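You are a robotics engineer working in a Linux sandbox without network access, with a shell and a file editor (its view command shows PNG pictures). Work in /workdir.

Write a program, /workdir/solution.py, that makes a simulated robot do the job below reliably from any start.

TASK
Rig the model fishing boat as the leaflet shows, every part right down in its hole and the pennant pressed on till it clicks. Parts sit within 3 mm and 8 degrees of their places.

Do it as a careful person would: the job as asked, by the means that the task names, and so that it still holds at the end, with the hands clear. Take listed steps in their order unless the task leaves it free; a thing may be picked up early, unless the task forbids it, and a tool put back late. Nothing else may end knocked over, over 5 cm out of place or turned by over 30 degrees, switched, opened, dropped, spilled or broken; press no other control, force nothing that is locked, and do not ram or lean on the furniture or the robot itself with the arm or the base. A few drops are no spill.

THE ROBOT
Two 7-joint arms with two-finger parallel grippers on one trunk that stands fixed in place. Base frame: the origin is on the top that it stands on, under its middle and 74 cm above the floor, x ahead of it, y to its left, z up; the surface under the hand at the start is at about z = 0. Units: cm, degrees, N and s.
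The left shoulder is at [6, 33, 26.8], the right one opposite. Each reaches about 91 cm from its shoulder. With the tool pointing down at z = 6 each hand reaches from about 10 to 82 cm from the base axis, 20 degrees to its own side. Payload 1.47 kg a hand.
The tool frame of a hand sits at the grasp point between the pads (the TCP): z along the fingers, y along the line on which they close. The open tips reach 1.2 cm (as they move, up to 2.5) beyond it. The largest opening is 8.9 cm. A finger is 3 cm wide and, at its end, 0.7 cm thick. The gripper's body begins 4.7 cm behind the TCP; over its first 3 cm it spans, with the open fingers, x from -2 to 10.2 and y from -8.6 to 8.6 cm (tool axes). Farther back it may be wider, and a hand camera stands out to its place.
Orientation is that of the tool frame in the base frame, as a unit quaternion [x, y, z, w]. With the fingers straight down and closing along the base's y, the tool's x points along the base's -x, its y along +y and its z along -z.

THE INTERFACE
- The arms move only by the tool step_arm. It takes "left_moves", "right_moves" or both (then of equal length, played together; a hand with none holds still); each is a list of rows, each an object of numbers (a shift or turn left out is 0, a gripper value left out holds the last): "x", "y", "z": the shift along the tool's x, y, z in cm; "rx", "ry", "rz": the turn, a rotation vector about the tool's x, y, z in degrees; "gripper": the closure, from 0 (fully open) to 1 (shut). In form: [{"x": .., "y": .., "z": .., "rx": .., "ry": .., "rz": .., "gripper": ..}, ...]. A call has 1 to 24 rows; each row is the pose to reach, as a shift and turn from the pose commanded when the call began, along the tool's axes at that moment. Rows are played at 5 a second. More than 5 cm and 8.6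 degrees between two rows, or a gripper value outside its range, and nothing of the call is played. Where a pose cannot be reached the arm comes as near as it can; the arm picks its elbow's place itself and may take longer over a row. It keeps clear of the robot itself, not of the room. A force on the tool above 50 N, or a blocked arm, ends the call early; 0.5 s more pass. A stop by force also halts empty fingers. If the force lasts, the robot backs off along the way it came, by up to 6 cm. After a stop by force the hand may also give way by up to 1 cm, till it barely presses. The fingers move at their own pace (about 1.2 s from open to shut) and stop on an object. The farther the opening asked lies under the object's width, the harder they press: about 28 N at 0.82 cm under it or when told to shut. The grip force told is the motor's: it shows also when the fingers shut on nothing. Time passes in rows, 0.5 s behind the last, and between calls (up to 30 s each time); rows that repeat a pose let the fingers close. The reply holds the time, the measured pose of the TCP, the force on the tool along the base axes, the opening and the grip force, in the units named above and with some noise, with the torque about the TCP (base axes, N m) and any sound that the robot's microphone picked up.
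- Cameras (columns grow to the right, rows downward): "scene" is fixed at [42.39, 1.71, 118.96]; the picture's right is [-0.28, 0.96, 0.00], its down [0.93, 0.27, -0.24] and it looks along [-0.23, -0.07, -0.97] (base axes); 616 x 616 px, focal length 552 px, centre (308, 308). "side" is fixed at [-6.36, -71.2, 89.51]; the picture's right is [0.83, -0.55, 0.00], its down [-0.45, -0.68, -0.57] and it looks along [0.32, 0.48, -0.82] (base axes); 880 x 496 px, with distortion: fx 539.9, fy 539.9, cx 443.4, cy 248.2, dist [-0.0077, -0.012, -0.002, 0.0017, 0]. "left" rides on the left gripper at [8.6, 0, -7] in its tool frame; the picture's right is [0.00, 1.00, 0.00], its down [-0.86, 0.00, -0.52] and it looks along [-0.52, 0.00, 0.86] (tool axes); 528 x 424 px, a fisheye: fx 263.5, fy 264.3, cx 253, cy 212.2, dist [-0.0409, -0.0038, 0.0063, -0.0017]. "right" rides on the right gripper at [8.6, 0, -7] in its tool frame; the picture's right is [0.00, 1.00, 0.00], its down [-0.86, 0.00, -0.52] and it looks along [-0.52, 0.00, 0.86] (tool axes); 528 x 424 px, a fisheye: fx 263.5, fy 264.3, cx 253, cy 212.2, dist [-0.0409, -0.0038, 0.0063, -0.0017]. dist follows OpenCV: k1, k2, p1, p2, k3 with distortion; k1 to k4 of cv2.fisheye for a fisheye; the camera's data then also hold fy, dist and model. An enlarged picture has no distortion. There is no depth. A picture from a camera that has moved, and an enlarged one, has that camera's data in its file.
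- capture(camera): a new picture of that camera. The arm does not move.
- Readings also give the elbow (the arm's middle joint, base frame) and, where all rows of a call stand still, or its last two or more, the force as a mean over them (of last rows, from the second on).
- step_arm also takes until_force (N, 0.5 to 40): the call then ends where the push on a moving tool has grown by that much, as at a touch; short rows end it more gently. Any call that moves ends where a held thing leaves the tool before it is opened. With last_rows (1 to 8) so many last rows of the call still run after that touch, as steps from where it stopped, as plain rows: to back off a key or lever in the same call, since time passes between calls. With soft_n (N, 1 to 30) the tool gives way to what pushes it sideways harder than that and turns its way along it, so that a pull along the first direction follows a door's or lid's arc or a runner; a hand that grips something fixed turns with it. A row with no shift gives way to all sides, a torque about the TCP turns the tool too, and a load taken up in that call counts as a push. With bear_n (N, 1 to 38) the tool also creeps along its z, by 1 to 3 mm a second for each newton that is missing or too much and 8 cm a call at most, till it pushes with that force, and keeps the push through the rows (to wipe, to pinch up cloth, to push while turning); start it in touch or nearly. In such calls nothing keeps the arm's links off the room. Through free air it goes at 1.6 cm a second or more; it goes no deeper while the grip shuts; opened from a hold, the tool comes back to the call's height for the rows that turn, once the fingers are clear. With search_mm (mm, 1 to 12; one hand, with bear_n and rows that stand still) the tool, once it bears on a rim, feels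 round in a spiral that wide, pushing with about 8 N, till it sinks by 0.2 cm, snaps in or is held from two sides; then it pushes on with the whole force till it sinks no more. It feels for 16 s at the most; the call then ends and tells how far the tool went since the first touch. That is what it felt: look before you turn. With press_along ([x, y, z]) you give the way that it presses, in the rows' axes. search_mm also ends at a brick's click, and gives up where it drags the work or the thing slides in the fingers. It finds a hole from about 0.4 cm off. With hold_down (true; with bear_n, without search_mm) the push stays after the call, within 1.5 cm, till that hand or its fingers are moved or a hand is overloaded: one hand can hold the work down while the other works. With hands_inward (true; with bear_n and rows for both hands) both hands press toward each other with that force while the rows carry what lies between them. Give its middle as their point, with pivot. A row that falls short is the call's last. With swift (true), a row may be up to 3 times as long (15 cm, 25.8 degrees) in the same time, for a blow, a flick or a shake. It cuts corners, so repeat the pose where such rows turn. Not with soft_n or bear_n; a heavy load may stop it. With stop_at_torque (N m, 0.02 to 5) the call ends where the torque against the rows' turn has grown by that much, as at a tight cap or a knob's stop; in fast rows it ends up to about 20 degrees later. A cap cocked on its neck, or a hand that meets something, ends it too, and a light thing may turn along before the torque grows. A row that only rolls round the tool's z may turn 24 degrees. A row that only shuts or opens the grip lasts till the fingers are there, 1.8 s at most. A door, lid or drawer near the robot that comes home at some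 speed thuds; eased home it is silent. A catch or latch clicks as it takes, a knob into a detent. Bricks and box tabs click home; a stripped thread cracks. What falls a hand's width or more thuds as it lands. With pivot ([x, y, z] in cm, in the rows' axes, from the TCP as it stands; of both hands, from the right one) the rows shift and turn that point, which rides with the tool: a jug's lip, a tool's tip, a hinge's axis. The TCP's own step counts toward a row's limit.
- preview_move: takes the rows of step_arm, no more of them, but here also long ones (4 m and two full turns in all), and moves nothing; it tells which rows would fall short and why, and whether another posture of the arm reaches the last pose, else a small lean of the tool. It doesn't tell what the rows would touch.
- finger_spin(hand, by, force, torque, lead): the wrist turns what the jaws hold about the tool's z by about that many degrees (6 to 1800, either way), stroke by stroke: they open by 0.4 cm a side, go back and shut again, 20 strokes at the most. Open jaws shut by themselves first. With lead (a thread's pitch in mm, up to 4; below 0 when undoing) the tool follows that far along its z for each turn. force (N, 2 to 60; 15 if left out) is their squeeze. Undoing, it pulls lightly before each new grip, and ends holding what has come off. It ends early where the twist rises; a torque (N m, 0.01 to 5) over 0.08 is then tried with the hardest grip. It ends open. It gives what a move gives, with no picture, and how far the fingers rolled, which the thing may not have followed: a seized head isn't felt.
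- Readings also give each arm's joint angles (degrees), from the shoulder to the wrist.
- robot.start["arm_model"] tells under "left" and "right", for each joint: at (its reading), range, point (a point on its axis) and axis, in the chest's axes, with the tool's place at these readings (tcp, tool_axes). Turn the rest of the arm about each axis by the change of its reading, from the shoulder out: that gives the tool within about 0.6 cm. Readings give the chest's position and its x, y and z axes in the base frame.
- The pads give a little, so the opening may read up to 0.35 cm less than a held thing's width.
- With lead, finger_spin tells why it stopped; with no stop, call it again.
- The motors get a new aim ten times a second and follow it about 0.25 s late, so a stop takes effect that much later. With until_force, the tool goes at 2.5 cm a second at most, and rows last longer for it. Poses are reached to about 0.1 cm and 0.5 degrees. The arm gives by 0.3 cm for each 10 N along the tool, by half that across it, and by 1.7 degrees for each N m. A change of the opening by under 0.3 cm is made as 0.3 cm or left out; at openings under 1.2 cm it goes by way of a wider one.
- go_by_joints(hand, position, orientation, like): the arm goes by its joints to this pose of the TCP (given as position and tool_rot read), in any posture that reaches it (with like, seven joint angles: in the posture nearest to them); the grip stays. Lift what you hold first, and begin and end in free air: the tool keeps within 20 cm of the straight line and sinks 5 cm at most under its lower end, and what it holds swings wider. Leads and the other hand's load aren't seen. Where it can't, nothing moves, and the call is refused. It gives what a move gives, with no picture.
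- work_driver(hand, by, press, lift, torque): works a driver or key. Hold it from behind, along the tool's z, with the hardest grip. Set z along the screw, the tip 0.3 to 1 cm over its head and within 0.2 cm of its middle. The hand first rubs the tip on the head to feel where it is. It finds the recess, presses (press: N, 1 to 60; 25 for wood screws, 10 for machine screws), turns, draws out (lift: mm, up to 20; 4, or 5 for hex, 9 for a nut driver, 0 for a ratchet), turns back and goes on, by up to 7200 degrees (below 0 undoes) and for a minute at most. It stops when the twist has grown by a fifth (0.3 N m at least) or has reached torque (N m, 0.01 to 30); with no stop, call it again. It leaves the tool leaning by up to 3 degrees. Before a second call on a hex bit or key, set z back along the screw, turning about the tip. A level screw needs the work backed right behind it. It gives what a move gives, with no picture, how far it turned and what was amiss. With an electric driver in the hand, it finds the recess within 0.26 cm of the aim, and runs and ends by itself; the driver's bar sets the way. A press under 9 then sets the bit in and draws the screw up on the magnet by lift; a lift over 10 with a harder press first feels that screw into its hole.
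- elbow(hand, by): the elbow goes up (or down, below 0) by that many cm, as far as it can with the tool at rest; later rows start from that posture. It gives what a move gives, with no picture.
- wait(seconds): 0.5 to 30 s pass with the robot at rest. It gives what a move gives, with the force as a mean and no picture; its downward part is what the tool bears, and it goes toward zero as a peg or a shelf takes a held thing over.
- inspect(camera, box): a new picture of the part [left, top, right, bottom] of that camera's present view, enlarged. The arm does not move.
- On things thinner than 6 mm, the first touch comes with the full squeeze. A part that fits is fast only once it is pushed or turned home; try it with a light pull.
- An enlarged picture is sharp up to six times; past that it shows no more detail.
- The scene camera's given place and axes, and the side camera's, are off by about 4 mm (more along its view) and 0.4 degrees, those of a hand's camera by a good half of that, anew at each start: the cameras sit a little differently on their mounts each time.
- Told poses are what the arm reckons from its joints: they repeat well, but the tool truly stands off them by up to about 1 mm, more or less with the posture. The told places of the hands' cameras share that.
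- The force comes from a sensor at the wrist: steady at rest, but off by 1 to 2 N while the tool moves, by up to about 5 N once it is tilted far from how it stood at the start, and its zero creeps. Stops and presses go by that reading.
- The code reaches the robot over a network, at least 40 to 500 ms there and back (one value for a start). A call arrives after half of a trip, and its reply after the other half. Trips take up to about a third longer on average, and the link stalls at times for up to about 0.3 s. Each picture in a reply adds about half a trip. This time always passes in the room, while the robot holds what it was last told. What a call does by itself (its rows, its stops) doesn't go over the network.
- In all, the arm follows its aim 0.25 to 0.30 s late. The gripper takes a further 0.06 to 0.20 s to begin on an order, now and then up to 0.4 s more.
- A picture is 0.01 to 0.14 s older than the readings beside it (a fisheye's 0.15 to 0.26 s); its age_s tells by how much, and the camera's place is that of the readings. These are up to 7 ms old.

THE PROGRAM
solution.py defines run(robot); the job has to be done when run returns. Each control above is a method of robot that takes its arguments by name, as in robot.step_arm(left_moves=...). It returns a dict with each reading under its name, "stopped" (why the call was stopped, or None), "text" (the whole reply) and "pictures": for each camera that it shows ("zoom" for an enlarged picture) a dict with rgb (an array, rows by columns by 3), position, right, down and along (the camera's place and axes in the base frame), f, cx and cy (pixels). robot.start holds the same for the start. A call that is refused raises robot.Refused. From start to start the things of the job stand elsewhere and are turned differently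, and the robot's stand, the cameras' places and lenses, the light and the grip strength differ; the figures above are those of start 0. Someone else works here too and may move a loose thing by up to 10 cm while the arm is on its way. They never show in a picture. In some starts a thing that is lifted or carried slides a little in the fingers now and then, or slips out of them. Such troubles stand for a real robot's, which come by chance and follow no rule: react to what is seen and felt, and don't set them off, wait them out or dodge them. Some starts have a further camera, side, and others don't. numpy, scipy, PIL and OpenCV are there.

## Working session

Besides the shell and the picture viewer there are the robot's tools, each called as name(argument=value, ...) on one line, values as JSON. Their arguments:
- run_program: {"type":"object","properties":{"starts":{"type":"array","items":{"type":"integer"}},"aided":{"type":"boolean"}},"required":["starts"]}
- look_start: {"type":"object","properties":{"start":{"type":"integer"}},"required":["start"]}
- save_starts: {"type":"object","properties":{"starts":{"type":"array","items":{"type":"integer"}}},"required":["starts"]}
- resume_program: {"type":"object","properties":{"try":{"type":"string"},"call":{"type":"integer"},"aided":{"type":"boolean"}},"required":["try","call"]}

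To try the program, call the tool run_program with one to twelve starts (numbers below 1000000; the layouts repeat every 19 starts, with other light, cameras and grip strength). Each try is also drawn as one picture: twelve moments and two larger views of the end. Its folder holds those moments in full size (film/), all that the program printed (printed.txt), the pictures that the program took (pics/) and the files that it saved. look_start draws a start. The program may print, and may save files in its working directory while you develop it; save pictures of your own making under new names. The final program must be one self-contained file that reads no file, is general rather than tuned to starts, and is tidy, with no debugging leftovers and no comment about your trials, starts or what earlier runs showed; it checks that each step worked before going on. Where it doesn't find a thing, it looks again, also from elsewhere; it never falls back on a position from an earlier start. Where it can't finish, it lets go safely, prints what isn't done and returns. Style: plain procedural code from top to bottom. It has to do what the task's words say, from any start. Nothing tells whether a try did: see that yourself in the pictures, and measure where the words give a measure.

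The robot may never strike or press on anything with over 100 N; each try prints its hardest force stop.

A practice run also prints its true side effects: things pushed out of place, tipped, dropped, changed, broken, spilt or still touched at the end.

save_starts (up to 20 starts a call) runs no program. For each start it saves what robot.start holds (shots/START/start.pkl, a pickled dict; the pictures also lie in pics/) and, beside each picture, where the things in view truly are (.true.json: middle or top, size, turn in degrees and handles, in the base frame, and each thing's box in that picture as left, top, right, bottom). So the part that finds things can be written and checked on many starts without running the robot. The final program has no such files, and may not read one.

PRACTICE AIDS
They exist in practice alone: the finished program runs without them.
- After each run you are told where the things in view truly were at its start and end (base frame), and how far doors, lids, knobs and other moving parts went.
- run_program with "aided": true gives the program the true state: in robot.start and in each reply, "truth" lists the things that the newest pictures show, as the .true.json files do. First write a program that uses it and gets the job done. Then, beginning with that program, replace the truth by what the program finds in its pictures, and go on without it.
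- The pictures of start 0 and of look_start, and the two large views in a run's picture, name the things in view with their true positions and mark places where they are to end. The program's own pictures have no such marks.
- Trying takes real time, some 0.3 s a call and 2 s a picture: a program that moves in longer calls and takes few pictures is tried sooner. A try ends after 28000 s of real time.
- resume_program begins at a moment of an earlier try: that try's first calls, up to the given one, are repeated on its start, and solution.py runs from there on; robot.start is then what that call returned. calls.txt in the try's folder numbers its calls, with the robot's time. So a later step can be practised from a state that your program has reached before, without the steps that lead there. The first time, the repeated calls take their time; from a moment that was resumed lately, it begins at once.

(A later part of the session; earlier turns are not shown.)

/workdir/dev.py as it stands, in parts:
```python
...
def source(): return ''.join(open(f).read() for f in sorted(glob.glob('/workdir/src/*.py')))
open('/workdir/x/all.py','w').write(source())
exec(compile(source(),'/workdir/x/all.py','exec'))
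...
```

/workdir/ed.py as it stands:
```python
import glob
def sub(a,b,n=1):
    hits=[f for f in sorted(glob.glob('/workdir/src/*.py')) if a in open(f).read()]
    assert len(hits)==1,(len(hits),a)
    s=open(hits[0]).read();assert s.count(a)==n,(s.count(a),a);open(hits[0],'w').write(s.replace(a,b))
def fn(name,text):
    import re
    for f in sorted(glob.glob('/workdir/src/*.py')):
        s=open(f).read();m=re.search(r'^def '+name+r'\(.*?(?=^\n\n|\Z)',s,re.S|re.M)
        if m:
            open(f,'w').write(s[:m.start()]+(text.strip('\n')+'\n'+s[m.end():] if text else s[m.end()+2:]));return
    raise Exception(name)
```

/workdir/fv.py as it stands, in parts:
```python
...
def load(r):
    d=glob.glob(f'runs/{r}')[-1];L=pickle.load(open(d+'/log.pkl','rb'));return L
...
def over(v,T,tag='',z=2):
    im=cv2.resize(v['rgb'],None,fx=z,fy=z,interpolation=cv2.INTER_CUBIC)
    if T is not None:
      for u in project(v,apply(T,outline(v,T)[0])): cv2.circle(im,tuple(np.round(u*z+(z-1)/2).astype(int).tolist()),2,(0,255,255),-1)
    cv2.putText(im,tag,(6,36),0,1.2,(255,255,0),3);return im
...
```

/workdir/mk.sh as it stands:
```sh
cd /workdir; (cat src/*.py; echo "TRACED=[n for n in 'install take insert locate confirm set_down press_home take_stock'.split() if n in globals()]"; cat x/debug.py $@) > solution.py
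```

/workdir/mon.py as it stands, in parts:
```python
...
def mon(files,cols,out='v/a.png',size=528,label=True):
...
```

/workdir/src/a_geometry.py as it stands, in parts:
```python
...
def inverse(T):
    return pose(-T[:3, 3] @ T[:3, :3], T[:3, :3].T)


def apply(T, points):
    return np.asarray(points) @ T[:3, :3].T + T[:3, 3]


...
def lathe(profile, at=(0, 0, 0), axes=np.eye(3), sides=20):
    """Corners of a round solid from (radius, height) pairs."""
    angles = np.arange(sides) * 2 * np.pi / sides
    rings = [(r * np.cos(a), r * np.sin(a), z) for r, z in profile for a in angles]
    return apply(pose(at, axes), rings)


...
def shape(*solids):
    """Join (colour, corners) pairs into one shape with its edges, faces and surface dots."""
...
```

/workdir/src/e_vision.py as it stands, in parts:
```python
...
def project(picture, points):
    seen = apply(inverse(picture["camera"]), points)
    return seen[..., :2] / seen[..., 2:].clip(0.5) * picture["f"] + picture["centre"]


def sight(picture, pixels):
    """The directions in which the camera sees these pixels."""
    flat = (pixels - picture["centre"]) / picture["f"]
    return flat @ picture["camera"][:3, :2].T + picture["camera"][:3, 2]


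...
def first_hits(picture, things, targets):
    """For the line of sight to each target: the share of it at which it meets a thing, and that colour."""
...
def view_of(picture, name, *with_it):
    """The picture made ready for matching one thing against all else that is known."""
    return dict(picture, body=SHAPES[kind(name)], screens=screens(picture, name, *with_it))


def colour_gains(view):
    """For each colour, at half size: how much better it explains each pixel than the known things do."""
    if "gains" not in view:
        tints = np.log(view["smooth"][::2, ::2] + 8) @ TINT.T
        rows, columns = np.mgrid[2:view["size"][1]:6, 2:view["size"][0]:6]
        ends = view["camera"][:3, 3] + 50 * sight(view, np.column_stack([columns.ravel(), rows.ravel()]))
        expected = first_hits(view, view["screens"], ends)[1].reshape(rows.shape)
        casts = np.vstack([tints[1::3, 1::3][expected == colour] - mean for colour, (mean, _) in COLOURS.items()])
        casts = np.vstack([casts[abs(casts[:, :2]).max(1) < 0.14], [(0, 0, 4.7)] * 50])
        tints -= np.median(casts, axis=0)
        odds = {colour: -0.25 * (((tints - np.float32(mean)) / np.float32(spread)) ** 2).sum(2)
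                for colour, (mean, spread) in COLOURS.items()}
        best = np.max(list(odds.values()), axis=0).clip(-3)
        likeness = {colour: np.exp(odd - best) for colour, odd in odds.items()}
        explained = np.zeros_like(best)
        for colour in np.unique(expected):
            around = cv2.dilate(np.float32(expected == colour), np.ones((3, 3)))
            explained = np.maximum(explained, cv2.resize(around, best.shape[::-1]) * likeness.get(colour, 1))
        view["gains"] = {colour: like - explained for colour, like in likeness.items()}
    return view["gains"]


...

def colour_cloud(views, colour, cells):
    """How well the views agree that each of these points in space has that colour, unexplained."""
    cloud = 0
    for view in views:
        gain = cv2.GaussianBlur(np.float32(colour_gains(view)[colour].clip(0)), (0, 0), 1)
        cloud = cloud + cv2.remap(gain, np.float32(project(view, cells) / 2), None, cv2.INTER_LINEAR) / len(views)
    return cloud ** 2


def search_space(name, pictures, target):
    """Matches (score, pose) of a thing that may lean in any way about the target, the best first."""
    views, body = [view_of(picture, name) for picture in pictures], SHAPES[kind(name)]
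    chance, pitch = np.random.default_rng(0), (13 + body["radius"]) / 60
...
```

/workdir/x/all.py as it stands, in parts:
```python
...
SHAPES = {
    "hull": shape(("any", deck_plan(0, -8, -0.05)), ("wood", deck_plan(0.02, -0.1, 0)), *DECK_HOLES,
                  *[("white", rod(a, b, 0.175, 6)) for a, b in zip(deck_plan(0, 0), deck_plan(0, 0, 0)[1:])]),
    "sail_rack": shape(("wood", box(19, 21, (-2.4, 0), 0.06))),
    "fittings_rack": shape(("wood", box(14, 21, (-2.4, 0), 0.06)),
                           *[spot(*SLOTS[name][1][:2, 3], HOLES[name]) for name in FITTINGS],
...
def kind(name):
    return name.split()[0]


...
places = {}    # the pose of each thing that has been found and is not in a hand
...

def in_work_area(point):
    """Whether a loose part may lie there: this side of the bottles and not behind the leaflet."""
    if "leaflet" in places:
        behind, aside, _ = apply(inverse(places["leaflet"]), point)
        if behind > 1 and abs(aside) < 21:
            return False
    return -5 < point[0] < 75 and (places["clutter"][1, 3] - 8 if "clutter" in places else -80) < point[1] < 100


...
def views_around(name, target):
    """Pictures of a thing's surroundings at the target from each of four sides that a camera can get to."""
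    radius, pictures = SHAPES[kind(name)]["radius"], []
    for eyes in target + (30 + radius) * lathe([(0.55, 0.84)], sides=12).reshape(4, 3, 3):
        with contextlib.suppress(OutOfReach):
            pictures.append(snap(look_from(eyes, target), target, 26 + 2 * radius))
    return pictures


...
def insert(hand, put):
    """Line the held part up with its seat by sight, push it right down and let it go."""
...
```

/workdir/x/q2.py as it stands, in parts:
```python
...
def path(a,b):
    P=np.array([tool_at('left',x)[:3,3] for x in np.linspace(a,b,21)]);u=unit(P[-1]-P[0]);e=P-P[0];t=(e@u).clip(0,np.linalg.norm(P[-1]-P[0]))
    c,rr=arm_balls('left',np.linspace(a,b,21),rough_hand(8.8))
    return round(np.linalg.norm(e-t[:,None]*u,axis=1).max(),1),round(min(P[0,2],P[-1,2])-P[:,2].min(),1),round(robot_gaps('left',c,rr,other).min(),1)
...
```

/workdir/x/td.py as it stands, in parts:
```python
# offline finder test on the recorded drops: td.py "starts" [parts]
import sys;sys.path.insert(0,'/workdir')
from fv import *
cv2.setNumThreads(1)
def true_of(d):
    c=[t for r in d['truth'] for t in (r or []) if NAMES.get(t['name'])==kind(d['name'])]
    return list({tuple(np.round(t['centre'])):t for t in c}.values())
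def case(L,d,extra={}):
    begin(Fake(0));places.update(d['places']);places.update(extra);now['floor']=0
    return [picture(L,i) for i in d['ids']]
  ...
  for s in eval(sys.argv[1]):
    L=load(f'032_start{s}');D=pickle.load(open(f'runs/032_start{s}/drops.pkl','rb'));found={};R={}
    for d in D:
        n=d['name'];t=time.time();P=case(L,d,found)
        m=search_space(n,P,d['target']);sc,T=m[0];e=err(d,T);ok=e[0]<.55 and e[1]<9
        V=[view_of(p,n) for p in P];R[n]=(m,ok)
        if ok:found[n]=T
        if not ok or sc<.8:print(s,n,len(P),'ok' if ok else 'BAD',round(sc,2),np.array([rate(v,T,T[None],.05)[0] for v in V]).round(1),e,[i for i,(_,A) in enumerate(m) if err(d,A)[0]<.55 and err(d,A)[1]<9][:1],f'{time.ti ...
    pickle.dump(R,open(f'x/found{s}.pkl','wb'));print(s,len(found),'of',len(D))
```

```bash
cd /workdir && cat mon.py | head -20; cat > x/vd.py <<'EOF'
# vd.py size start:name ... : views of recorded drops, found outline and true centre
import sys;sys.path.insert(0,'/workdir');sys.path.insert(0,'/workdir/x')
from td import *
ims=[];G='-g' in sys.argv
for a in [a for a in sys.argv[2:] if a!='-g']:
    s,n=a.split(':');L=load(f'032_start{s}');D=pickle.load(open(f'runs/032_start{s}/drops.pkl','rb'));d=[d for d in D if d['name'].replace(' ','')==n][0];n=d['name']
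    try:T=pickle.load(open(f'x/found{s}.pkl','rb'))[n][0][0][1]
    except Exception:T=None
    for p in case(L,d):
        v=view_of(p,n)
        if G:
            g=colour_gains(v);cs=np.unique(SHAPES[kind(n)]['colours']);v['rgb']=cv2.resize(np.uint8(np.dstack([g[c].clip(0)*255 for c in (list(cs)*3)[:3]])),v['rgb'].shape[1::-1])
        im=over(v,T,a)
        for t in true_of(d):cv2.circle(im,tuple(int(x*2) for x in project(p,np.array(t['centre'])).clip(-999,999)),22,(255,0,255),3)
        ims.append(im)
mon(ims,4,size=int(sys.argv[1]))
EOF
python3 x/vd.py 330 0:windlass 0:pole1 3:rudder 11:jib 13:deckhouse
```

```text
import sys,glob
from PIL import Image,ImageDraw
def mon(files,cols,out='v/a.png',size=528,label=True):
    rows=(len(files)+cols-1)//cols
    W=Image.new('RGB',(size*cols,size*rows))
    for i,f in enumerate(files):
        im=Image.open(f).convert('RGB') if isinstance(f,str) else Image.fromarray(f)
        s=size/max(im.size);im=im.resize((int(im.size[0]*s),int(im.size[1]*s)),Image.LANCZOS)
        if label and isinstance(f,str):ImageDraw.Draw(im).text((3,3),f.split('/')[-1][:-4],fill=(255,255,0))
        W.paste(im,(size*(i%cols),size*(i//cols)))
    W.save(out)
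if __name__=='__main__':
    mon(sys.argv[3:],int(sys.argv[1]),size=int(sys.argv[2]))
```

View /workdir/v/a.png

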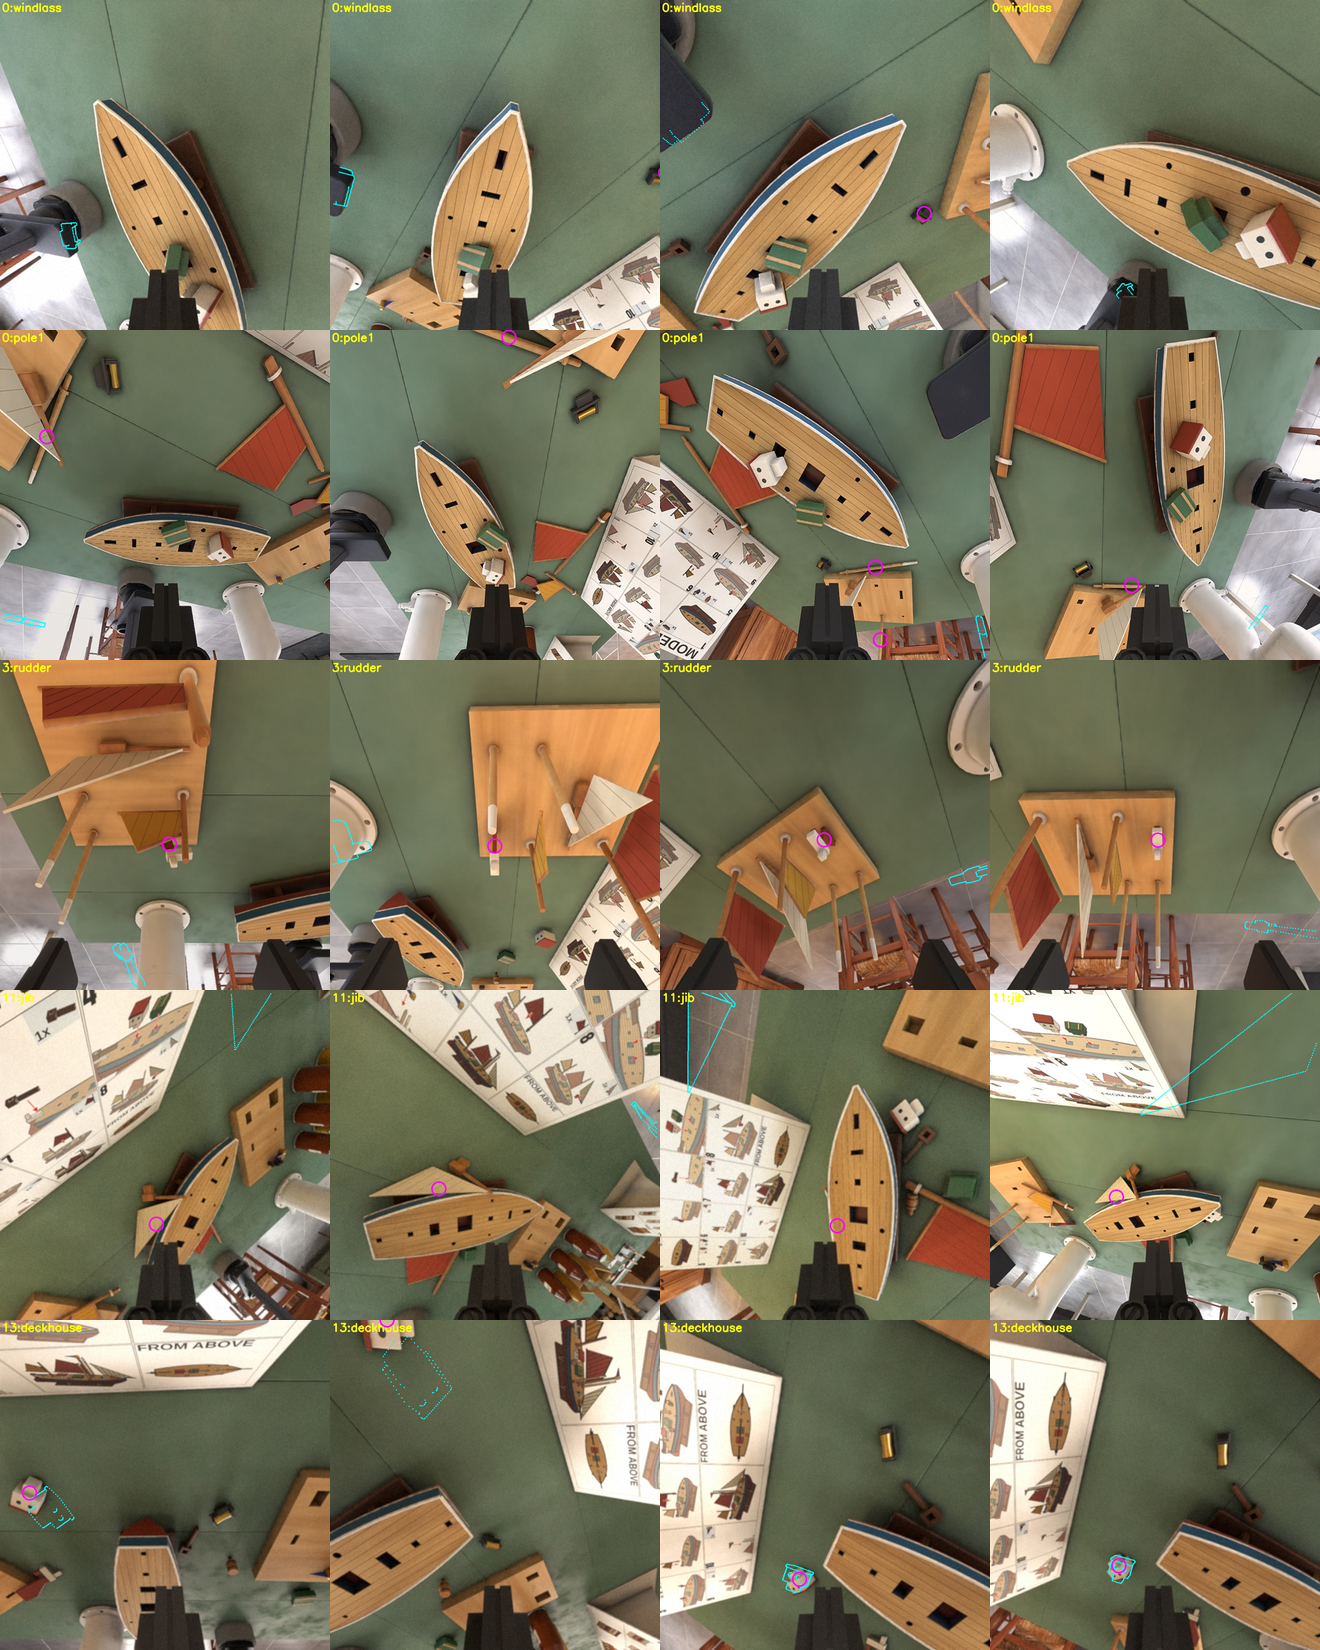

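```bash
cd /workdir && cat > /tmp/e.py <<'EOF'
import sys;sys.path.insert(0,'/workdir')
from ed import *
sub('''        ends = view["camera"][:3, 3] + 50 * sight(view, np.column_stack([columns.ravel(), rows.ravel()]))
        expected = first_hits(view, view["screens"], ends)[1].reshape(rows.shape)
''','''        eye, rays = view["camera"][:3, 3], sight(view, np.column_stack([columns.ravel(), rows.ravel()]))
        depths, expected = first_hits(view, view["screens"], eye + rays)
        expected[np.isinf(depths) & ~in_work_area(eye - rays * eye[2] / rays[:, 2:].clip(max=-1e-3))] = "any"
        view["depths"], expected = np.float32(depths.reshape(rows.shape)), expected.reshape(rows.shape)
''')
fn('in_work_area','')
sub('''def colour_gains(view):''','''def in_work_area(points):
    """Whether a loose part may lie at each point: on the table, this side of the bottles, not behind the leaflet."""
    x, y, _ = np.transpose(points)
    inside = (-6 < x) & (x < 75) & ((places["clutter"][1, 3] - 8 if "clutter" in places else -80) < y) & (y < 100)
    if "leaflet" in places:
        behind, aside, _ = apply(inverse(places["leaflet"]), points).T
        inside &= (behind < 1) | (abs(aside) > 21)
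    return inside


def colour_gains(view):''')
fn('colour_cloud','''
def colour_cloud(views, colour, cells):
    """How well the views that show these points in space agree that each has that colour, unexplained."""
    votes = 0
    for view in views:
        gains, pixels = np.float32(colour_gains(view)[colour]), np.float32(project(view, cells))
        gains = cv2.dilate(np.minimum(gains, 2 * gains), np.ones((3, 3)))
        shown = cv2.remap(view["depths"], pixels / 6, None, cv2.INTER_NEAREST)
        shown = shown > apply(inverse(view["camera"]), cells)[..., 2] - 0.5
        votes = votes + shown * cv2.remap(gains, pixels / 2, None, cv2.INTER_LINEAR)
    return (0.5 + 0.5 * votes / len(views)).clip(0) ** 4
''')
sub("lathe([(0.55, 0.84)], sides=12).reshape(4, 3, 3):","lathe([(0.55, 0.84)], sides=20).reshape(4, 5, 3)[:, 1:4]:")
EOF
python3 /tmp/e.py; python3 - <<'EOF'
import re
s=open('/workdir/x/td.py').read()
s=s.replace("def true_of(d):\n    c=[t for r in d['truth'] for t in (r or []) if NAMES.get(t['name'])==kind(d['name'])]","def true_of(d):\n    c=[t for r in d['truth'] for t in (r or []) if NAMES.get(t['name'])==kind(d['name'])]")
s=s.replace("if not ok or sc<.8:print(s,n,len(P),","ts=true_of(d);far=min([np.hypot(*(t['centre']-d['target'])[:2]) for t in ts],default=99);ok|=not ts and sc>.75\n        if ok:found[n]=T\n        if not ok or sc<.7:print(s,n,f'd{far:.0f}',")
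s=s.replace("ok=e[0]<.55 and e[1]<9","ok=e[0]<.6 and (e[1]<10 or n=='tiller' and e[1]>170)")
open('/workdir/x/td.py','w').write(s)
EOF
(python3 x/td.py "[0,3,7,8]" > v/o1.txt 2>&1 & python3 x/td.py "[11,13,16,17]" > v/o2.txt 2>&1; wait; cat v/o1.txt v/o2.txt)
```

```text
0 cask d10 ok 0.68 [0.9 0.9 0.7 0.2] (0.2, 4, 1.8, 134) [0] 5s
0 windlass d21 BAD 0.3 [0.2 0.6 0.4 0.1] (37.5, 66, 0.7, 94) [] 11s
0 pole 2 d7 BAD 0.31 [0.3 0.3 0.3 0.3] (9.8, 10, 1.7, 81) [] 7s
0 10 of 12
3 cask d17 BAD 0.31 [0.4 0.7 0.  0.2] (1.2, 69, 0.9, 83) [] 7s
3 pole 1 d11 ok 0.64 [0.7 0.7 0.5 0.6] (0.2, 0, 2.8, 91) [0] 8s
3 pole 2 d5 BAD 0.65 [0.8 0.6 0.6 0.6] (3.0, 1, 1.1, 105) [] 8s
3 8 of 10
7 pole 1 d9 ok 0.57 [0.3 0.8 0.7 0.5] (0.1, 0, 0.4, 91) [0] 10s
7 pole 2 d0 BAD 0.25 [0.3 0.3 0.3 0.1] (22.3, 156, 9.8, 0) [] 10s
7 9 of 10
8 rudder d11 BAD 0.24 [0.  0.1 0.4 0.4] (26.0, 27, 0.5, 87) [] 7s
8 tiller d2 BAD 0.64 [0.6 0.9 0.6 0.5] (0.3, 23, 8.3, 80) [] 7s
8 cask d0 ok 0.62 [0.7 0.6 0.5 0.6] (0.4, 2, 9.8, 0) [0] 6s
8 pole 1 d7 BAD 0.23 [0.2 0.2 0.4 0.2] (5.6, 11, 2.8, 91) [] 7s
8 pole 2 d0 BAD 0.5 [0.4 0.4 0.6 0.6] (3.5, 1, 15.4, 0) [] 8s
8 7 of 11
11 rudder d19 BAD 0.38 [0.4 0.4 0.3 0.4] (1.5, 11, 1.6, 102) [] 7s
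11 cask d99 BAD 0.53 [0.  0.5 1.1 0.5] (99, 99, 0, 0) [] 5s
11 pennant d0 ok 0.68 [0.7 0.7 0.6 0.7] (0.1, 2, 3.4, 18) [0] 4s
11 10 of 12
13 tiller d2 BAD 0.42 [0.5 0.3 0.4 0.4] (0.5, 112, 0.7, 0) [] 10s
13 deckhouse d18 BAD 0.34 [0.3 0.3 0.4 0.4] (18.6, 14, 1.9, 85) [] 7s
13 cask d1 BAD 0.35 [0.4 0.1 0.5 0.4] (0.7, 12, 0.9, 83) [] 4s
13 pole 2 d2 BAD 0.09 [ 0.   0.   0.5 -0.1] (22.3, 139, 10.8, 16) [] 7s
13 8 of 12
16 windlass d4 BAD 0.93 [1.  0.9 0.9 0.9] (0.2, 10, 0.7, 94) [] 4s
16 pole 1 d0 BAD 0.27 [0.1 0.7 0.2 0.2] (24.5, 131, 9.8, 1) [] 9s
16 pole 2 d11 BAD 0.71 [0.7 0.7 0.7 0.7] (20.7, 91, 9.8, 0) [] 9s
16 8 of 11
17 deckhouse d16 BAD 0.65 [0.7 0.5 0.8 0.6] (0.4, 67, 1.9, 180) [] 8s
17 pole 1 d0 BAD 0.36 [ 0.6 -0.   0.5  0.3] (22.9, 100, 9.8, 0) [] 8s
17 10 of 12
```

```bash
cd /workdir && sh mk.sh && wc -l src/*.py && cat src/a_geometry.py src/b_models.py
```

```text
  165 src/a_geometry.py
  205 src/b_models.py
  226 src/c_arms.py
  186 src/d_motion.py
  404 src/e_vision.py
  237 src/f_finding.py
  234 src/g_planning.py
  346 src/h_job.py
 2003 total
import contextlib
import functools
import time

import numpy as np
import cv2
from scipy import ndimage
from scipy.sparse.csgraph import dijkstra
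from scipy.spatial import ConvexHull, cKDTree
from scipy.spatial.transform import Rotation

# ---------------------------------------------------------------- poses (4 x 4, cm)

EX, EY, EZ = np.eye(3)


def pose(point=(0, 0, 0), axes=np.eye(3)):
    T = np.eye(4)
    T[:3, :3] = axes
    T[:3, 3] = point
    return T


def turn(axis, degrees):
    return cv2.Rodrigues(np.asarray(axis, float) * np.radians(degrees))[0]


def turn_vector(axes):
    return Rotation.from_matrix(axes).as_rotvec(degrees=True)


def turn_angle(axes):
    return np.degrees(np.arccos(np.clip((np.trace(axes[:3, :3]) - 1) / 2, -1, 1)))


def inverse(T):
    return pose(-T[:3, 3] @ T[:3, :3], T[:3, :3].T)


def apply(T, points):
    return np.asarray(points) @ T[:3, :3].T + T[:3, 3]


def shifted(T, shift):
    return pose(T[:3, 3] + shift, T[:3, :3])


def twist(change):
    """The pose for a shift (cm) and a rotation vector (radians)."""
    return pose(change[:3], cv2.Rodrigues(np.array(change[3:], float))[0])


def twists(changes):
    poses = np.tile(np.eye(4), (len(changes), 1, 1))
    poses[:, :3, 3], poses[:, :3, :3] = changes[:, :3], Rotation.from_rotvec(changes[:, 3:]).as_matrix()
    return poses


def apply_each(poses, points):
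    return points @ poses[:, :3, :3].transpose(0, 2, 1) + poses[:, None, :3, 3]


def is_near(A, B, distance, angle):
    return np.linalg.norm(A[:3, 3] - B[:3, 3]) < distance and turn_angle(inverse(A) @ B) < angle


def unit(v):
    return v / (np.linalg.norm(v, axis=-1, keepdims=True) + 1e-12)


# ---------------------------------------------------------------- shapes made of convex solids


def span(size):
    return (-size / 2, size / 2) if np.isscalar(size) else size


def box(x, y, z, bevel=0.0):
    """Corners of a box; each side is a length about zero or a (low, high) pair."""
    corners = np.array([(a, b, c) for a in span(x) for b in span(y) for c in span(z)], float)
    if not bevel:
        return corners
    inward = np.sign(corners.mean(0) - corners) * bevel
    return np.vstack([corners + inward * (1 - axis) for axis in np.eye(3)])


def lathe(profile, at=(0, 0, 0), axes=np.eye(3), sides=20):
    """Corners of a round solid from (radius, height) pairs."""
    angles = np.arange(sides) * 2 * np.pi / sides
    rings = [(r * np.cos(a), r * np.sin(a), z) for r, z in profile for a in angles]
    return apply(pose(at, axes), rings)


def rod(start, end, radius, sides=12):
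    along = unit(np.subtract(end, start))
    across = unit(np.cross(along, EZ))
    axes = np.array([across, np.cross(along, across), along]).T
    length = np.linalg.norm(np.subtract(end, start))
    return lathe([(radius, 0), (radius, length)], start, axes, sides)


def plate(outline, thickness):
    """Corners of a flat solid from its outline in x and z."""
    return np.array([(x, y, z) for x, z in outline for y in span(thickness)], float)


def peg(x, y, length, at=(0, 0, 0)):
    """A square peg with a tapered end; a negative length points down."""
    shaft = box(x, y, (0, length - 0.14 * np.sign(length)))
    return np.vstack([shaft, box(x - 0.2, y - 0.2, (length, length))[::2]]) + at


def thin(points, spacing):
    """One of the points from each cell of a grid."""
    cells = np.round(points / spacing) @ (1, 1e3, 1e6)
    return points[np.unique(cells, return_index=True)[1]]


def shape(*solids):
    """Join (colour, corners) pairs into one shape with its edges, faces and surface dots."""
    corners, planes, first_plane, ends, normals, owner, facets = [], [], [], [], [], [], []
    for number, (_, points) in enumerate(solids):
        skin = ConvexHull(points)
        faces = skin.equations
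        for i, (triangle, neighbours) in enumerate(zip(skin.simplices, skin.neighbors)):
            facets.append((points[triangle], faces[i, :3], number))
            for k, j in enumerate(neighbours):
                if i < j and faces[i, :3] @ faces[j, :3] < 0.99999:
                    ends.append(np.delete(triangle, k) + len(corners))
                    normals.append((faces[i, :3], faces[j, :3]))
                    owner.append(number)
        first_plane.append(len(planes))
        planes.extend(np.unique(np.round(faces, 5), axis=0))
        corners.extend(points)
    corners, planes = np.array(corners), np.array(planes)
    triangles, facing, source = map(np.array, zip(*facets))
    sides = triangles[:, 1:] - triangles[:, :1]
    areas = np.linalg.norm(np.cross(sides[:, 0], sides[:, 1]), axis=1) / 2
    chance = np.random.default_rng(0)
    count = int(np.clip(areas.sum() * 40, 2000, 15000))
    drawn = chance.choice(len(areas), count, p=areas / areas.sum())
    dots = np.einsum("nk,nkj->nj", chance.dirichlet((1, 1, 1), count), triangles[drawn])
    beyond = (dots + facing[drawn] * 0.002) @ planes[:, :3].T + planes[:, 3]
    outside = np.maximum.reduceat(beyond, first_plane, axis=1).min(1) > 0
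    dots, drawn = dots[outside], drawn[outside]
    middle = (corners.min(0) + corners.max(0)) / 2
    return dict(solids=solids, corners=corners, planes=planes, first_plane=first_plane,
                ends=np.array(ends), normals=np.array(normals), owner=np.array(owner),
                colours=np.array([colour for colour, _ in solids]),
                dots=dots, dot_normals=facing[drawn], dot_owner=source[drawn],
                area=areas.sum() * outside.mean(), middle=middle,
                radius=np.linalg.norm(corners - middle, axis=1).max(),
                crust=thin(np.vstack([corners, dots]), 0.25 if areas.sum() < 2500 else 0.5))


def ray_hits(body, eye, targets):
    """For each ray and solid: the share of the way to the target at which it enters, or inf."""
    planes = body["planes"]
    slope = (targets - eye) @ planes[:, :3].T + 1e-12
    share = -(planes[:, :3] @ eye + planes[:, 3]) / slope
    enter = np.maximum.reduceat(np.where(slope < 0, share, 0), body["first_plane"], axis=1)
    leave = np.minimum.reduceat(np.where(slope > 0, share, np.inf), body["first_plane"], axis=1)
    return np.where(enter < leave, enter, np.inf)


# ---------------------------------------------------------------- the kit and what stands around it
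# A part's origin lies on the axis of its peg or socket, level with the face it sits on; x is forward.


def spot(x, y, size):
    """The dark mouth of a round (diameter) or square (two sides) hole."""
    if np.isscalar(size):
        return "dark", lathe([(size / 2, -0.01), (size / 2, 0.008)], (x, y, 0), sides=16)
    return "dark", box(*size, (-0.01, 0.008)) + (x, y, 0)


def round_peg(radius, length):
    return lathe([(radius, 0), (radius, 0.13 - length), (radius - 0.1, -length)])


def collar(radius, height):
    return lathe([(radius, 0), (radius, height - 0.06), (radius - 0.06, height)])


def deck_plan(inset, *heights):
    """Corners round the outline of the deck, drawn in by the inset, at each of the heights."""
    half = (3.22, 3.93, 4.52, 4.98, 5.28, 5.46, 5.5, 5.39, 5.02, 4.35, 3.36, 1.95, 0.25)
    side = np.column_stack([np.linspace(-1, 1, 13) * (16.5 - inset), np.subtract(half, inset)])
    return np.array([(x, y, z) for z in heights for x, y in np.vstack([side, side[::-1] * (1, -1)])])


def gaff_rig(colour, boom, throat, peak):
    """Boom, gaff and cloth of a four-cornered sail."""
    return (("brown", rod((0, 0, 4.6), (-boom, 0, 5), 0.235)), ("brown", rod((0, 0, throat), (peak[0], 0, peak[1]), 0.195)),
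            (colour, plate([(0, 4.6), (0.3 - boom, 5), peak, (0, throat)], 0.2)))


def finger_layer(half, base, tip, rounding, inner, outer):
    side = [(half, base), (half, tip - rounding), (half - 0.3 * rounding, tip - 0.3 * rounding),
            (half - rounding, tip)]
    return "black", plate(side + [(-x, z) for x, z in side], (inner, outer))


HOLES = {"rudder": (0.72, 0.72), "mizzen": (0.82, 0.82), "deckhouse": (1.62, 2.42), "hatch": (2.82, 3.22),
         "mainsail": (1.02, 1.02), "windlass": (0.72, 2.02), "jib": (2.02, 0.82), "cask": 0.82, "pole": 0.62}

# In the leaflet's order: what each part goes on, and where.
SEATS = {
    "rudder": ("hull", pose((-15.3, 0, 0))),
    "tiller": ("rudder", pose((-2.1, 0, 1.2))),
    "deckhouse": ("hull", pose((-7.1, 0, 0))),
    "hatch": ("hull", pose((-1.7, 0, 0))),
    "cask": ("hull", pose((-3.9, -3.9, 0))),
    "windlass": ("hull", pose((7.9, 0, 0))),
    "mizzen": ("hull", pose((-10.9, 0, 0))),
    "mainsail": ("hull", pose((3.5, 0, 0))),
    "jib": ("hull", pose((12.1, 0, 0))),
    "pole 1": ("hull", pose((3.5, -3.8, 0))),
    "pole 2": ("hull", pose((3.5, 3.8, 0))),
    "pennant": ("mainsail", pose((0, 0, 18.4)))}

# The slot that each part has in its rack.
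SLOTS = {
    "rudder": ("sail_rack", pose((6.55, -8, 4.6))),
    "mizzen": ("sail_rack", pose((7, -2.5, 0), turn(EY, -2))),
    "mainsail": ("sail_rack", pose((7, 8.5, 0), turn(EY, -2))),
    "jib": ("sail_rack", pose((-0.8, 3, 0))),
    "pole 1": ("sail_rack", pose((-6, -8, 0))),
    "pole 2": ("sail_rack", pose((-6, -2.5, 0))),
    "tiller": ("fittings_rack", pose((-5.5, -7, 0))),
    "pennant": ("fittings_rack", pose((5, -7, 0))),
    "deckhouse": ("fittings_rack", pose((-3.9, 7.5, 0))),
    "hatch": ("fittings_rack", pose((4, 7.5, 0))),
    "windlass": ("fittings_rack", pose((-3.9, 0, 0))),
    "cask": ("fittings_rack", pose((4, 0, 0)))}
FITTINGS = ("deckhouse", "hatch", "windlass", "cask")

DECK_HOLES = [spot(*T[:2, 3], HOLES[name.split()[0]]) for name, (on, T) in SEATS.items() if on == "hull"]

SHAPES = {
    "hull": shape(("any", deck_plan(0, -8, -0.05)), ("wood", deck_plan(0.02, -0.1, 0)), *DECK_HOLES,
                  *[("white", rod(a, b, 0.175, 6)) for a, b in zip(deck_plan(0, 0), deck_plan(0, 0, 0)[1:])]),
    "sail_rack": shape(("wood", box(19, 21, (-2.4, 0), 0.06))),
    "fittings_rack": shape(("wood", box(14, 21, (-2.4, 0), 0.06)),
                           *[spot(*SLOTS[name][1][:2, 3], HOLES[name]) for name in FITTINGS],
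                           *[("any", peg(0.5, 0.5, 0.9, SLOTS[name][1][:3, 3])) for name in ("tiller", "pennant")]),
    "rudder": shape(("white", box((-2.8, 0.6), 1.2, (0, 1.2), 0.07)), ("white", peg(0.8, 0.8, 1.7, (-2.1, 0, 1))),
                    ("red", peg(0.7, 0.7, -1.35)), ("red", box((-2.8, -1.54), 0.5, (-6.6, 0.1))),
                    ("red", plate([(-2.8, -1.2), (-4.6, -4), (-4.6, -6.6), (-1.54, -6.6), (-1.54, -1.2)], 0.5))),
    "tiller": shape(("dark", box(1.77, 1.77, (0, 1.3), 0.03)), ("black", box(0.8, 0.8, (-0.004, 1.304))),
                    ("dark", box((0.5, 4.97), 0.58, (0.06, 1.24), 0.12))),
    "deckhouse": shape(("red", box(3.6, 4, (2.17, 2.6), 0.12)), ("white", box(3.2, 3.6, (0, 2.3), 0.05)),
                       ("white", peg(1.6, 2.4, -1.2)),
                       *[("black", rod((x, -1.82, 1.25), (x, 1.82, 1.25), 0.3)) for x in (-0.7, 0.7)]),
    "hatch": shape(("green", box(3.6, 4, (0, 1.4), 0.09)), ("green", peg(2.8, 3.2, -1)),
                   *[("wood", box(x, 4, (1.38, 1.5))) for x in ((0.8, 1.2), (-1.2, -0.8))]),
    "cask": shape(("brown", lathe([(0.79, 0), (0.91, 0.6), (0.93, 1.2), (0.91, 1.8), (0.79, 2.39)])),
                  ("brown", round_peg(0.4, 1.2)),
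                  *[("black", lathe([(0.935, z - 0.11), (0.935, z + 0.11)])) for z in (0.55, 1.83)]),
    "windlass": shape(("black", box(1.4, 3.6, (0, 0.4), 0.07)), ("black", peg(0.7, 2, -1.2)),
                      *[("black", box(1.2, y, (0.2, 1.91), 0.08)) for y in ((1.1, 1.5), (-1.5, -1.1))],
                      *[("yellow", lathe([(0.45, 0), (0.55, y)], (0, 0, 1.24), turn(EX, 90), 12))
                        for y in (1.1, -1.1)]),
    "mizzen": shape(("white", collar(0.75, 0.5)), ("brown", lathe([(0.395, 0.1), (0.315, 13.5)])),
                    ("brown", peg(0.8, 0.8, -1.8)), *gaff_rig("yellow", 7.8, 9, (-4.65, 12.17))),
    "mainsail": shape(("white", collar(0.85, 0.5)), ("brown", lathe([(0.495, 0.1), (0.4, 18.45)])),
                      ("brown", peg(1, 1, -1.8)), ("brown", lathe([(0.25, 18), (0.25, 19.3), (0.15, 19.5)])),
                      *gaff_rig("red", 12.48, 12.27, (-7.55, 16.62))),
    "jib": shape(("brown", box(2.76, 1.39, (0, 1.37), 0.08)), ("brown", peg(2, 0.8, -1.8)),
                 ("brown", rod((0, 0, 0.75), (8.37, 0, 1.09), 0.295)),
                 ("white", plate([(-3.39, 3.39), (-5.97, 14.46), (7.8, 1.19)], 0.22))),
    "pole": shape(("wood", collar(0.545, 0.45)), ("wood", lathe([(0.405, 0.1), (0.345, 13.5)])),
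                  ("white", lathe([(0.345, 13.5), (0.28, 16.5)])), ("wood", round_peg(0.3, 1.8))),
    "pennant": shape(("yellow", lathe([(0.645, 0), (0.645, 1.58), (0.31, 1.95)])),
                     ("blue", plate([(-3.6, 1), (-0.5, 0.28), (-0.5, 1.72)], 0.16))),
    "bottle": shape(("juice", lathe([(2.6, 0), (2.6, 9.8), (2.3, 11.3), (1.5, 13)])),
                    ("any", lathe([(1.5, 13), (1.5, 16.5)]))),
    "leaflet": shape(("white", plate([(0, 0.6), (13.9, 26.5), (14.1, 26.4), (0.2, 0.5)], 42)),
                     ("any", plate([(0.4, 0), (14.1, 26), (19.3, 0)], 41.6))),
    "clutter": shape(("any", box((-12, 45), (-16, -6), (0, 17))), ("any", box((-12, 45), (-80, -16), (0, 25))),
                     ("any", box((27, 45), (-16, -6), (0, 27)))),
    "foot": shape(("any", lathe([(6.4, 0), (6.4, 1.5)])), ("any", lathe([(4.8, 0), (4.8, 20)]))),
    "post": shape(("any", lathe([(4.8, 0), (4.8, 12)])), ("any", box((-11, 6), 6, (9, 12)))),
    "finger": shape(finger_layer(1.46, -3.65, -0.04, 0.26, 0, 0.19), finger_layer(1.6, -4, 0, 0.26, 0.19, 0.69),
                    finger_layer(0.79, -4.3, -0.78, 0.47, 0.69, 1.39), ("any", box(3.4, (0.1, 4.4), (-9, -3.4)))),
    "palm": shape(("any", np.vstack([box(4, 10, (-5, -4.7)), box(7.6, 10, (-15, -9))])))}


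def headings(*angles):
    return [turn(EZ, angle - 90) for angle in angles]


# Where the pads may take a part: the point between them, the turns that give the line on which
# they close, the part's width there, and how much less that grip is liked.
ACROSS, LENGTHWISE, ANY_WAY = headings(90, 270), headings(0, 180), headings(*range(0, 360, 30))
END_TO_END = [turn(EX, 90), turn(EX, -90)]
GRIPS = {
    "rudder": [((-0.9, 0, 0.95), ACROSS, 1.2, 0), ((-1.1, 0, 0.9), LENGTHWISE, 3.4, 1)],
    "tiller": [((0, 0, 0.95), ACROSS, 1.8, 0)],
    "deckhouse": [((0, 0, 2.4), LENGTHWISE, 3.6, 0), ((0, 0, 2.4), ACROSS, 4, 0)],
    "hatch": [((0, 0, 0.95), LENGTHWISE, 3.6, 0), ((0, 0, 0.95), ACROSS, 4, 0)],
    "cask": [((0, 0, 1.4), ANY_WAY, 1.87, 0)],
    "windlass": [((0, 0, 1.4), ACROSS, 3, 0), ((0, 0, 1.4), LENGTHWISE, 1.2, 0)],
    "mizzen": [((0, 0, 10), ACROSS, 0.7, 0), ((0, 0, 12.6), ANY_WAY, 0.67, 0.4)],
    "mainsail": [((0, 0, 15.8), ACROSS, 0.88, 0), ((0, 0, 17), ANY_WAY, 0.87, 0.3)],
    "jib": [((0, 0, 0.95), ACROSS, 1.4, 0), ((0, 0, 6.6), ACROSS, 0.2, 0), ((-3.3, 0, 9.8), ACROSS, 0.2, 0.6)],
    "pole": [((0, 0, 12.8), ANY_WAY, 0.72, 0), ((0, 0, 14.8), ANY_WAY, 0.7, 0.3)],
    "pennant": [((0, 0, 1.3), ACROSS, 1.29, 0), ((0, 0, 1.3), headings(60, 120, 240, 300), 1.29, 0.5)]}

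# More grips, good only for picking a part up and holding it out to the other hand.
HANDLES = {
    "rudder": [((-3.1, 0, -5), ACROSS, 0.5, 0), *[((-3.07, y, -5.3), LENGTHWISE, 3.06, 1) for y in (-0.15, 0.15)]],
    "tiller": [((3.8, 0, 0.65), ACROSS, 0.58, 0), ((3.8, 0, 0.65), END_TO_END, 1.18, 0)],
    "deckhouse": [((0, 0, -0.8), LENGTHWISE, 1.6, 0), ((0, 0, -0.8), ACROSS, 2.4, 0),
                  ((0, 0, 0.7), END_TO_END, 3.8, 1)],
    "hatch": [((0, 0, -0.7), LENGTHWISE, 2.8, 0), ((0, 0, -0.7), ACROSS, 3.2, 0), ((0, 0, 0.25), END_TO_END, 2.5, 1)],
    "cask": [((0, 0, -0.7), ANY_WAY, 0.8, 0), ((0, 0, -0.6), headings(*range(0, 360, 10)), 1.87, 1),
             ((0, 0, 0.6), END_TO_END, 3.6, 1)],
    "windlass": [((0, 0, -0.8), LENGTHWISE, 0.7, 0), ((0, 0, -0.8), ACROSS, 2, 0), ((0, 0, 0.3), END_TO_END, 3, 1)],
    "mizzen": [((0, 0, 2.5), ANY_WAY, 0.77, 0), ((-4.6, 0, 8), ACROSS, 0.2, 1)],
    "mainsail": [((0, 0, 2.5), ANY_WAY, 0.97, 0), ((-8.5, 0, 9.5), ACROSS, 0.2, 1)],
    "jib": [((0, 0, -1.2), LENGTHWISE, 2, 0), ((0, 0, -1.2), ACROSS, 0.8, 0), ((6, 0, 1), ACROSS, 0.6, 1)],
    "pole": [((0, 0, 3), ANY_WAY, 0.79, 0), ((0, 0, 8), ANY_WAY, 0.75, 0)],
    "pennant": [((-2.3, 0, 1), ACROSS, 0.16, 0), ((0, 0, 1), END_TO_END, 1.95, 1)]}

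# How far each part goes in from the first touch.
STROKES = {"rudder": 1.4, "tiller": 1.5, "deckhouse": 1.2, "hatch": 1.0, "cask": 1.2, "windlass": 1.2,
           "mizzen": 1.8, "mainsail": 1.8, "jib": 1.8, "pole": 1.8, "pennant": 1.1}

TOPS = ("hull", "fittings_rack", "sail_rack")
ROUND = ("cask", "pole", "bottle")
REVERSIBLE = ("deckhouse", "hatch", "windlass")


def kind(name):
    return name.split()[0]


def same_turns(name, every=30):
    """The turns about its own axis under which a thing looks and fits the same."""
    every = every if kind(name) in ROUND else 180 if name in REVERSIBLE else 360
    return [pose(axes=turn(EZ, angle)) for angle in range(0, 360, every)]


@functools.cache
def rest_poses(name):
    """The ways in which a thing can rest on a level top at z = 0, with its middle over the origin."""
    body = SHAPES[kind(name)]
    downs = [-EZ]
    if name in SEATS:
        centre = body["dots"].mean(0)
        faces = ConvexHull(body["corners"]).equations
        heights = -(faces[:, :3] @ centre + faces[:, 3])
        downs = []
        for down in faces[np.argsort(heights), :3]:
            nudged = down + 0.07 * unit(np.cross(down, lathe([(1, 0.4), (1, -0.4)], sides=6)))
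            met = faces[np.argmax(nudged @ faces[:, :3].T / heights, axis=1), :3]
            twins = np.array([T[:3, :3] @ down for T in same_turns(name, 6)])
            if (met @ twins.T).max(1).min() > 0.99 and all((twins @ known).max() < 0.97 for known in downs):
                downs.append(down)
    poses = []
    for down in downs:
        if kind(name) in ROUND:
            down = np.array([0, np.hypot(*down[:2]), down[2]])
        axes = turn(unit(np.cross(down + 1e-9, -EZ)), np.degrees(np.arccos(np.clip(-down[2], -1, 1))))
        x, y, _ = axes @ body["middle"]
        poses.append(pose((-x, -y, (body["corners"] @ down).max()), axes))
    return poses
```

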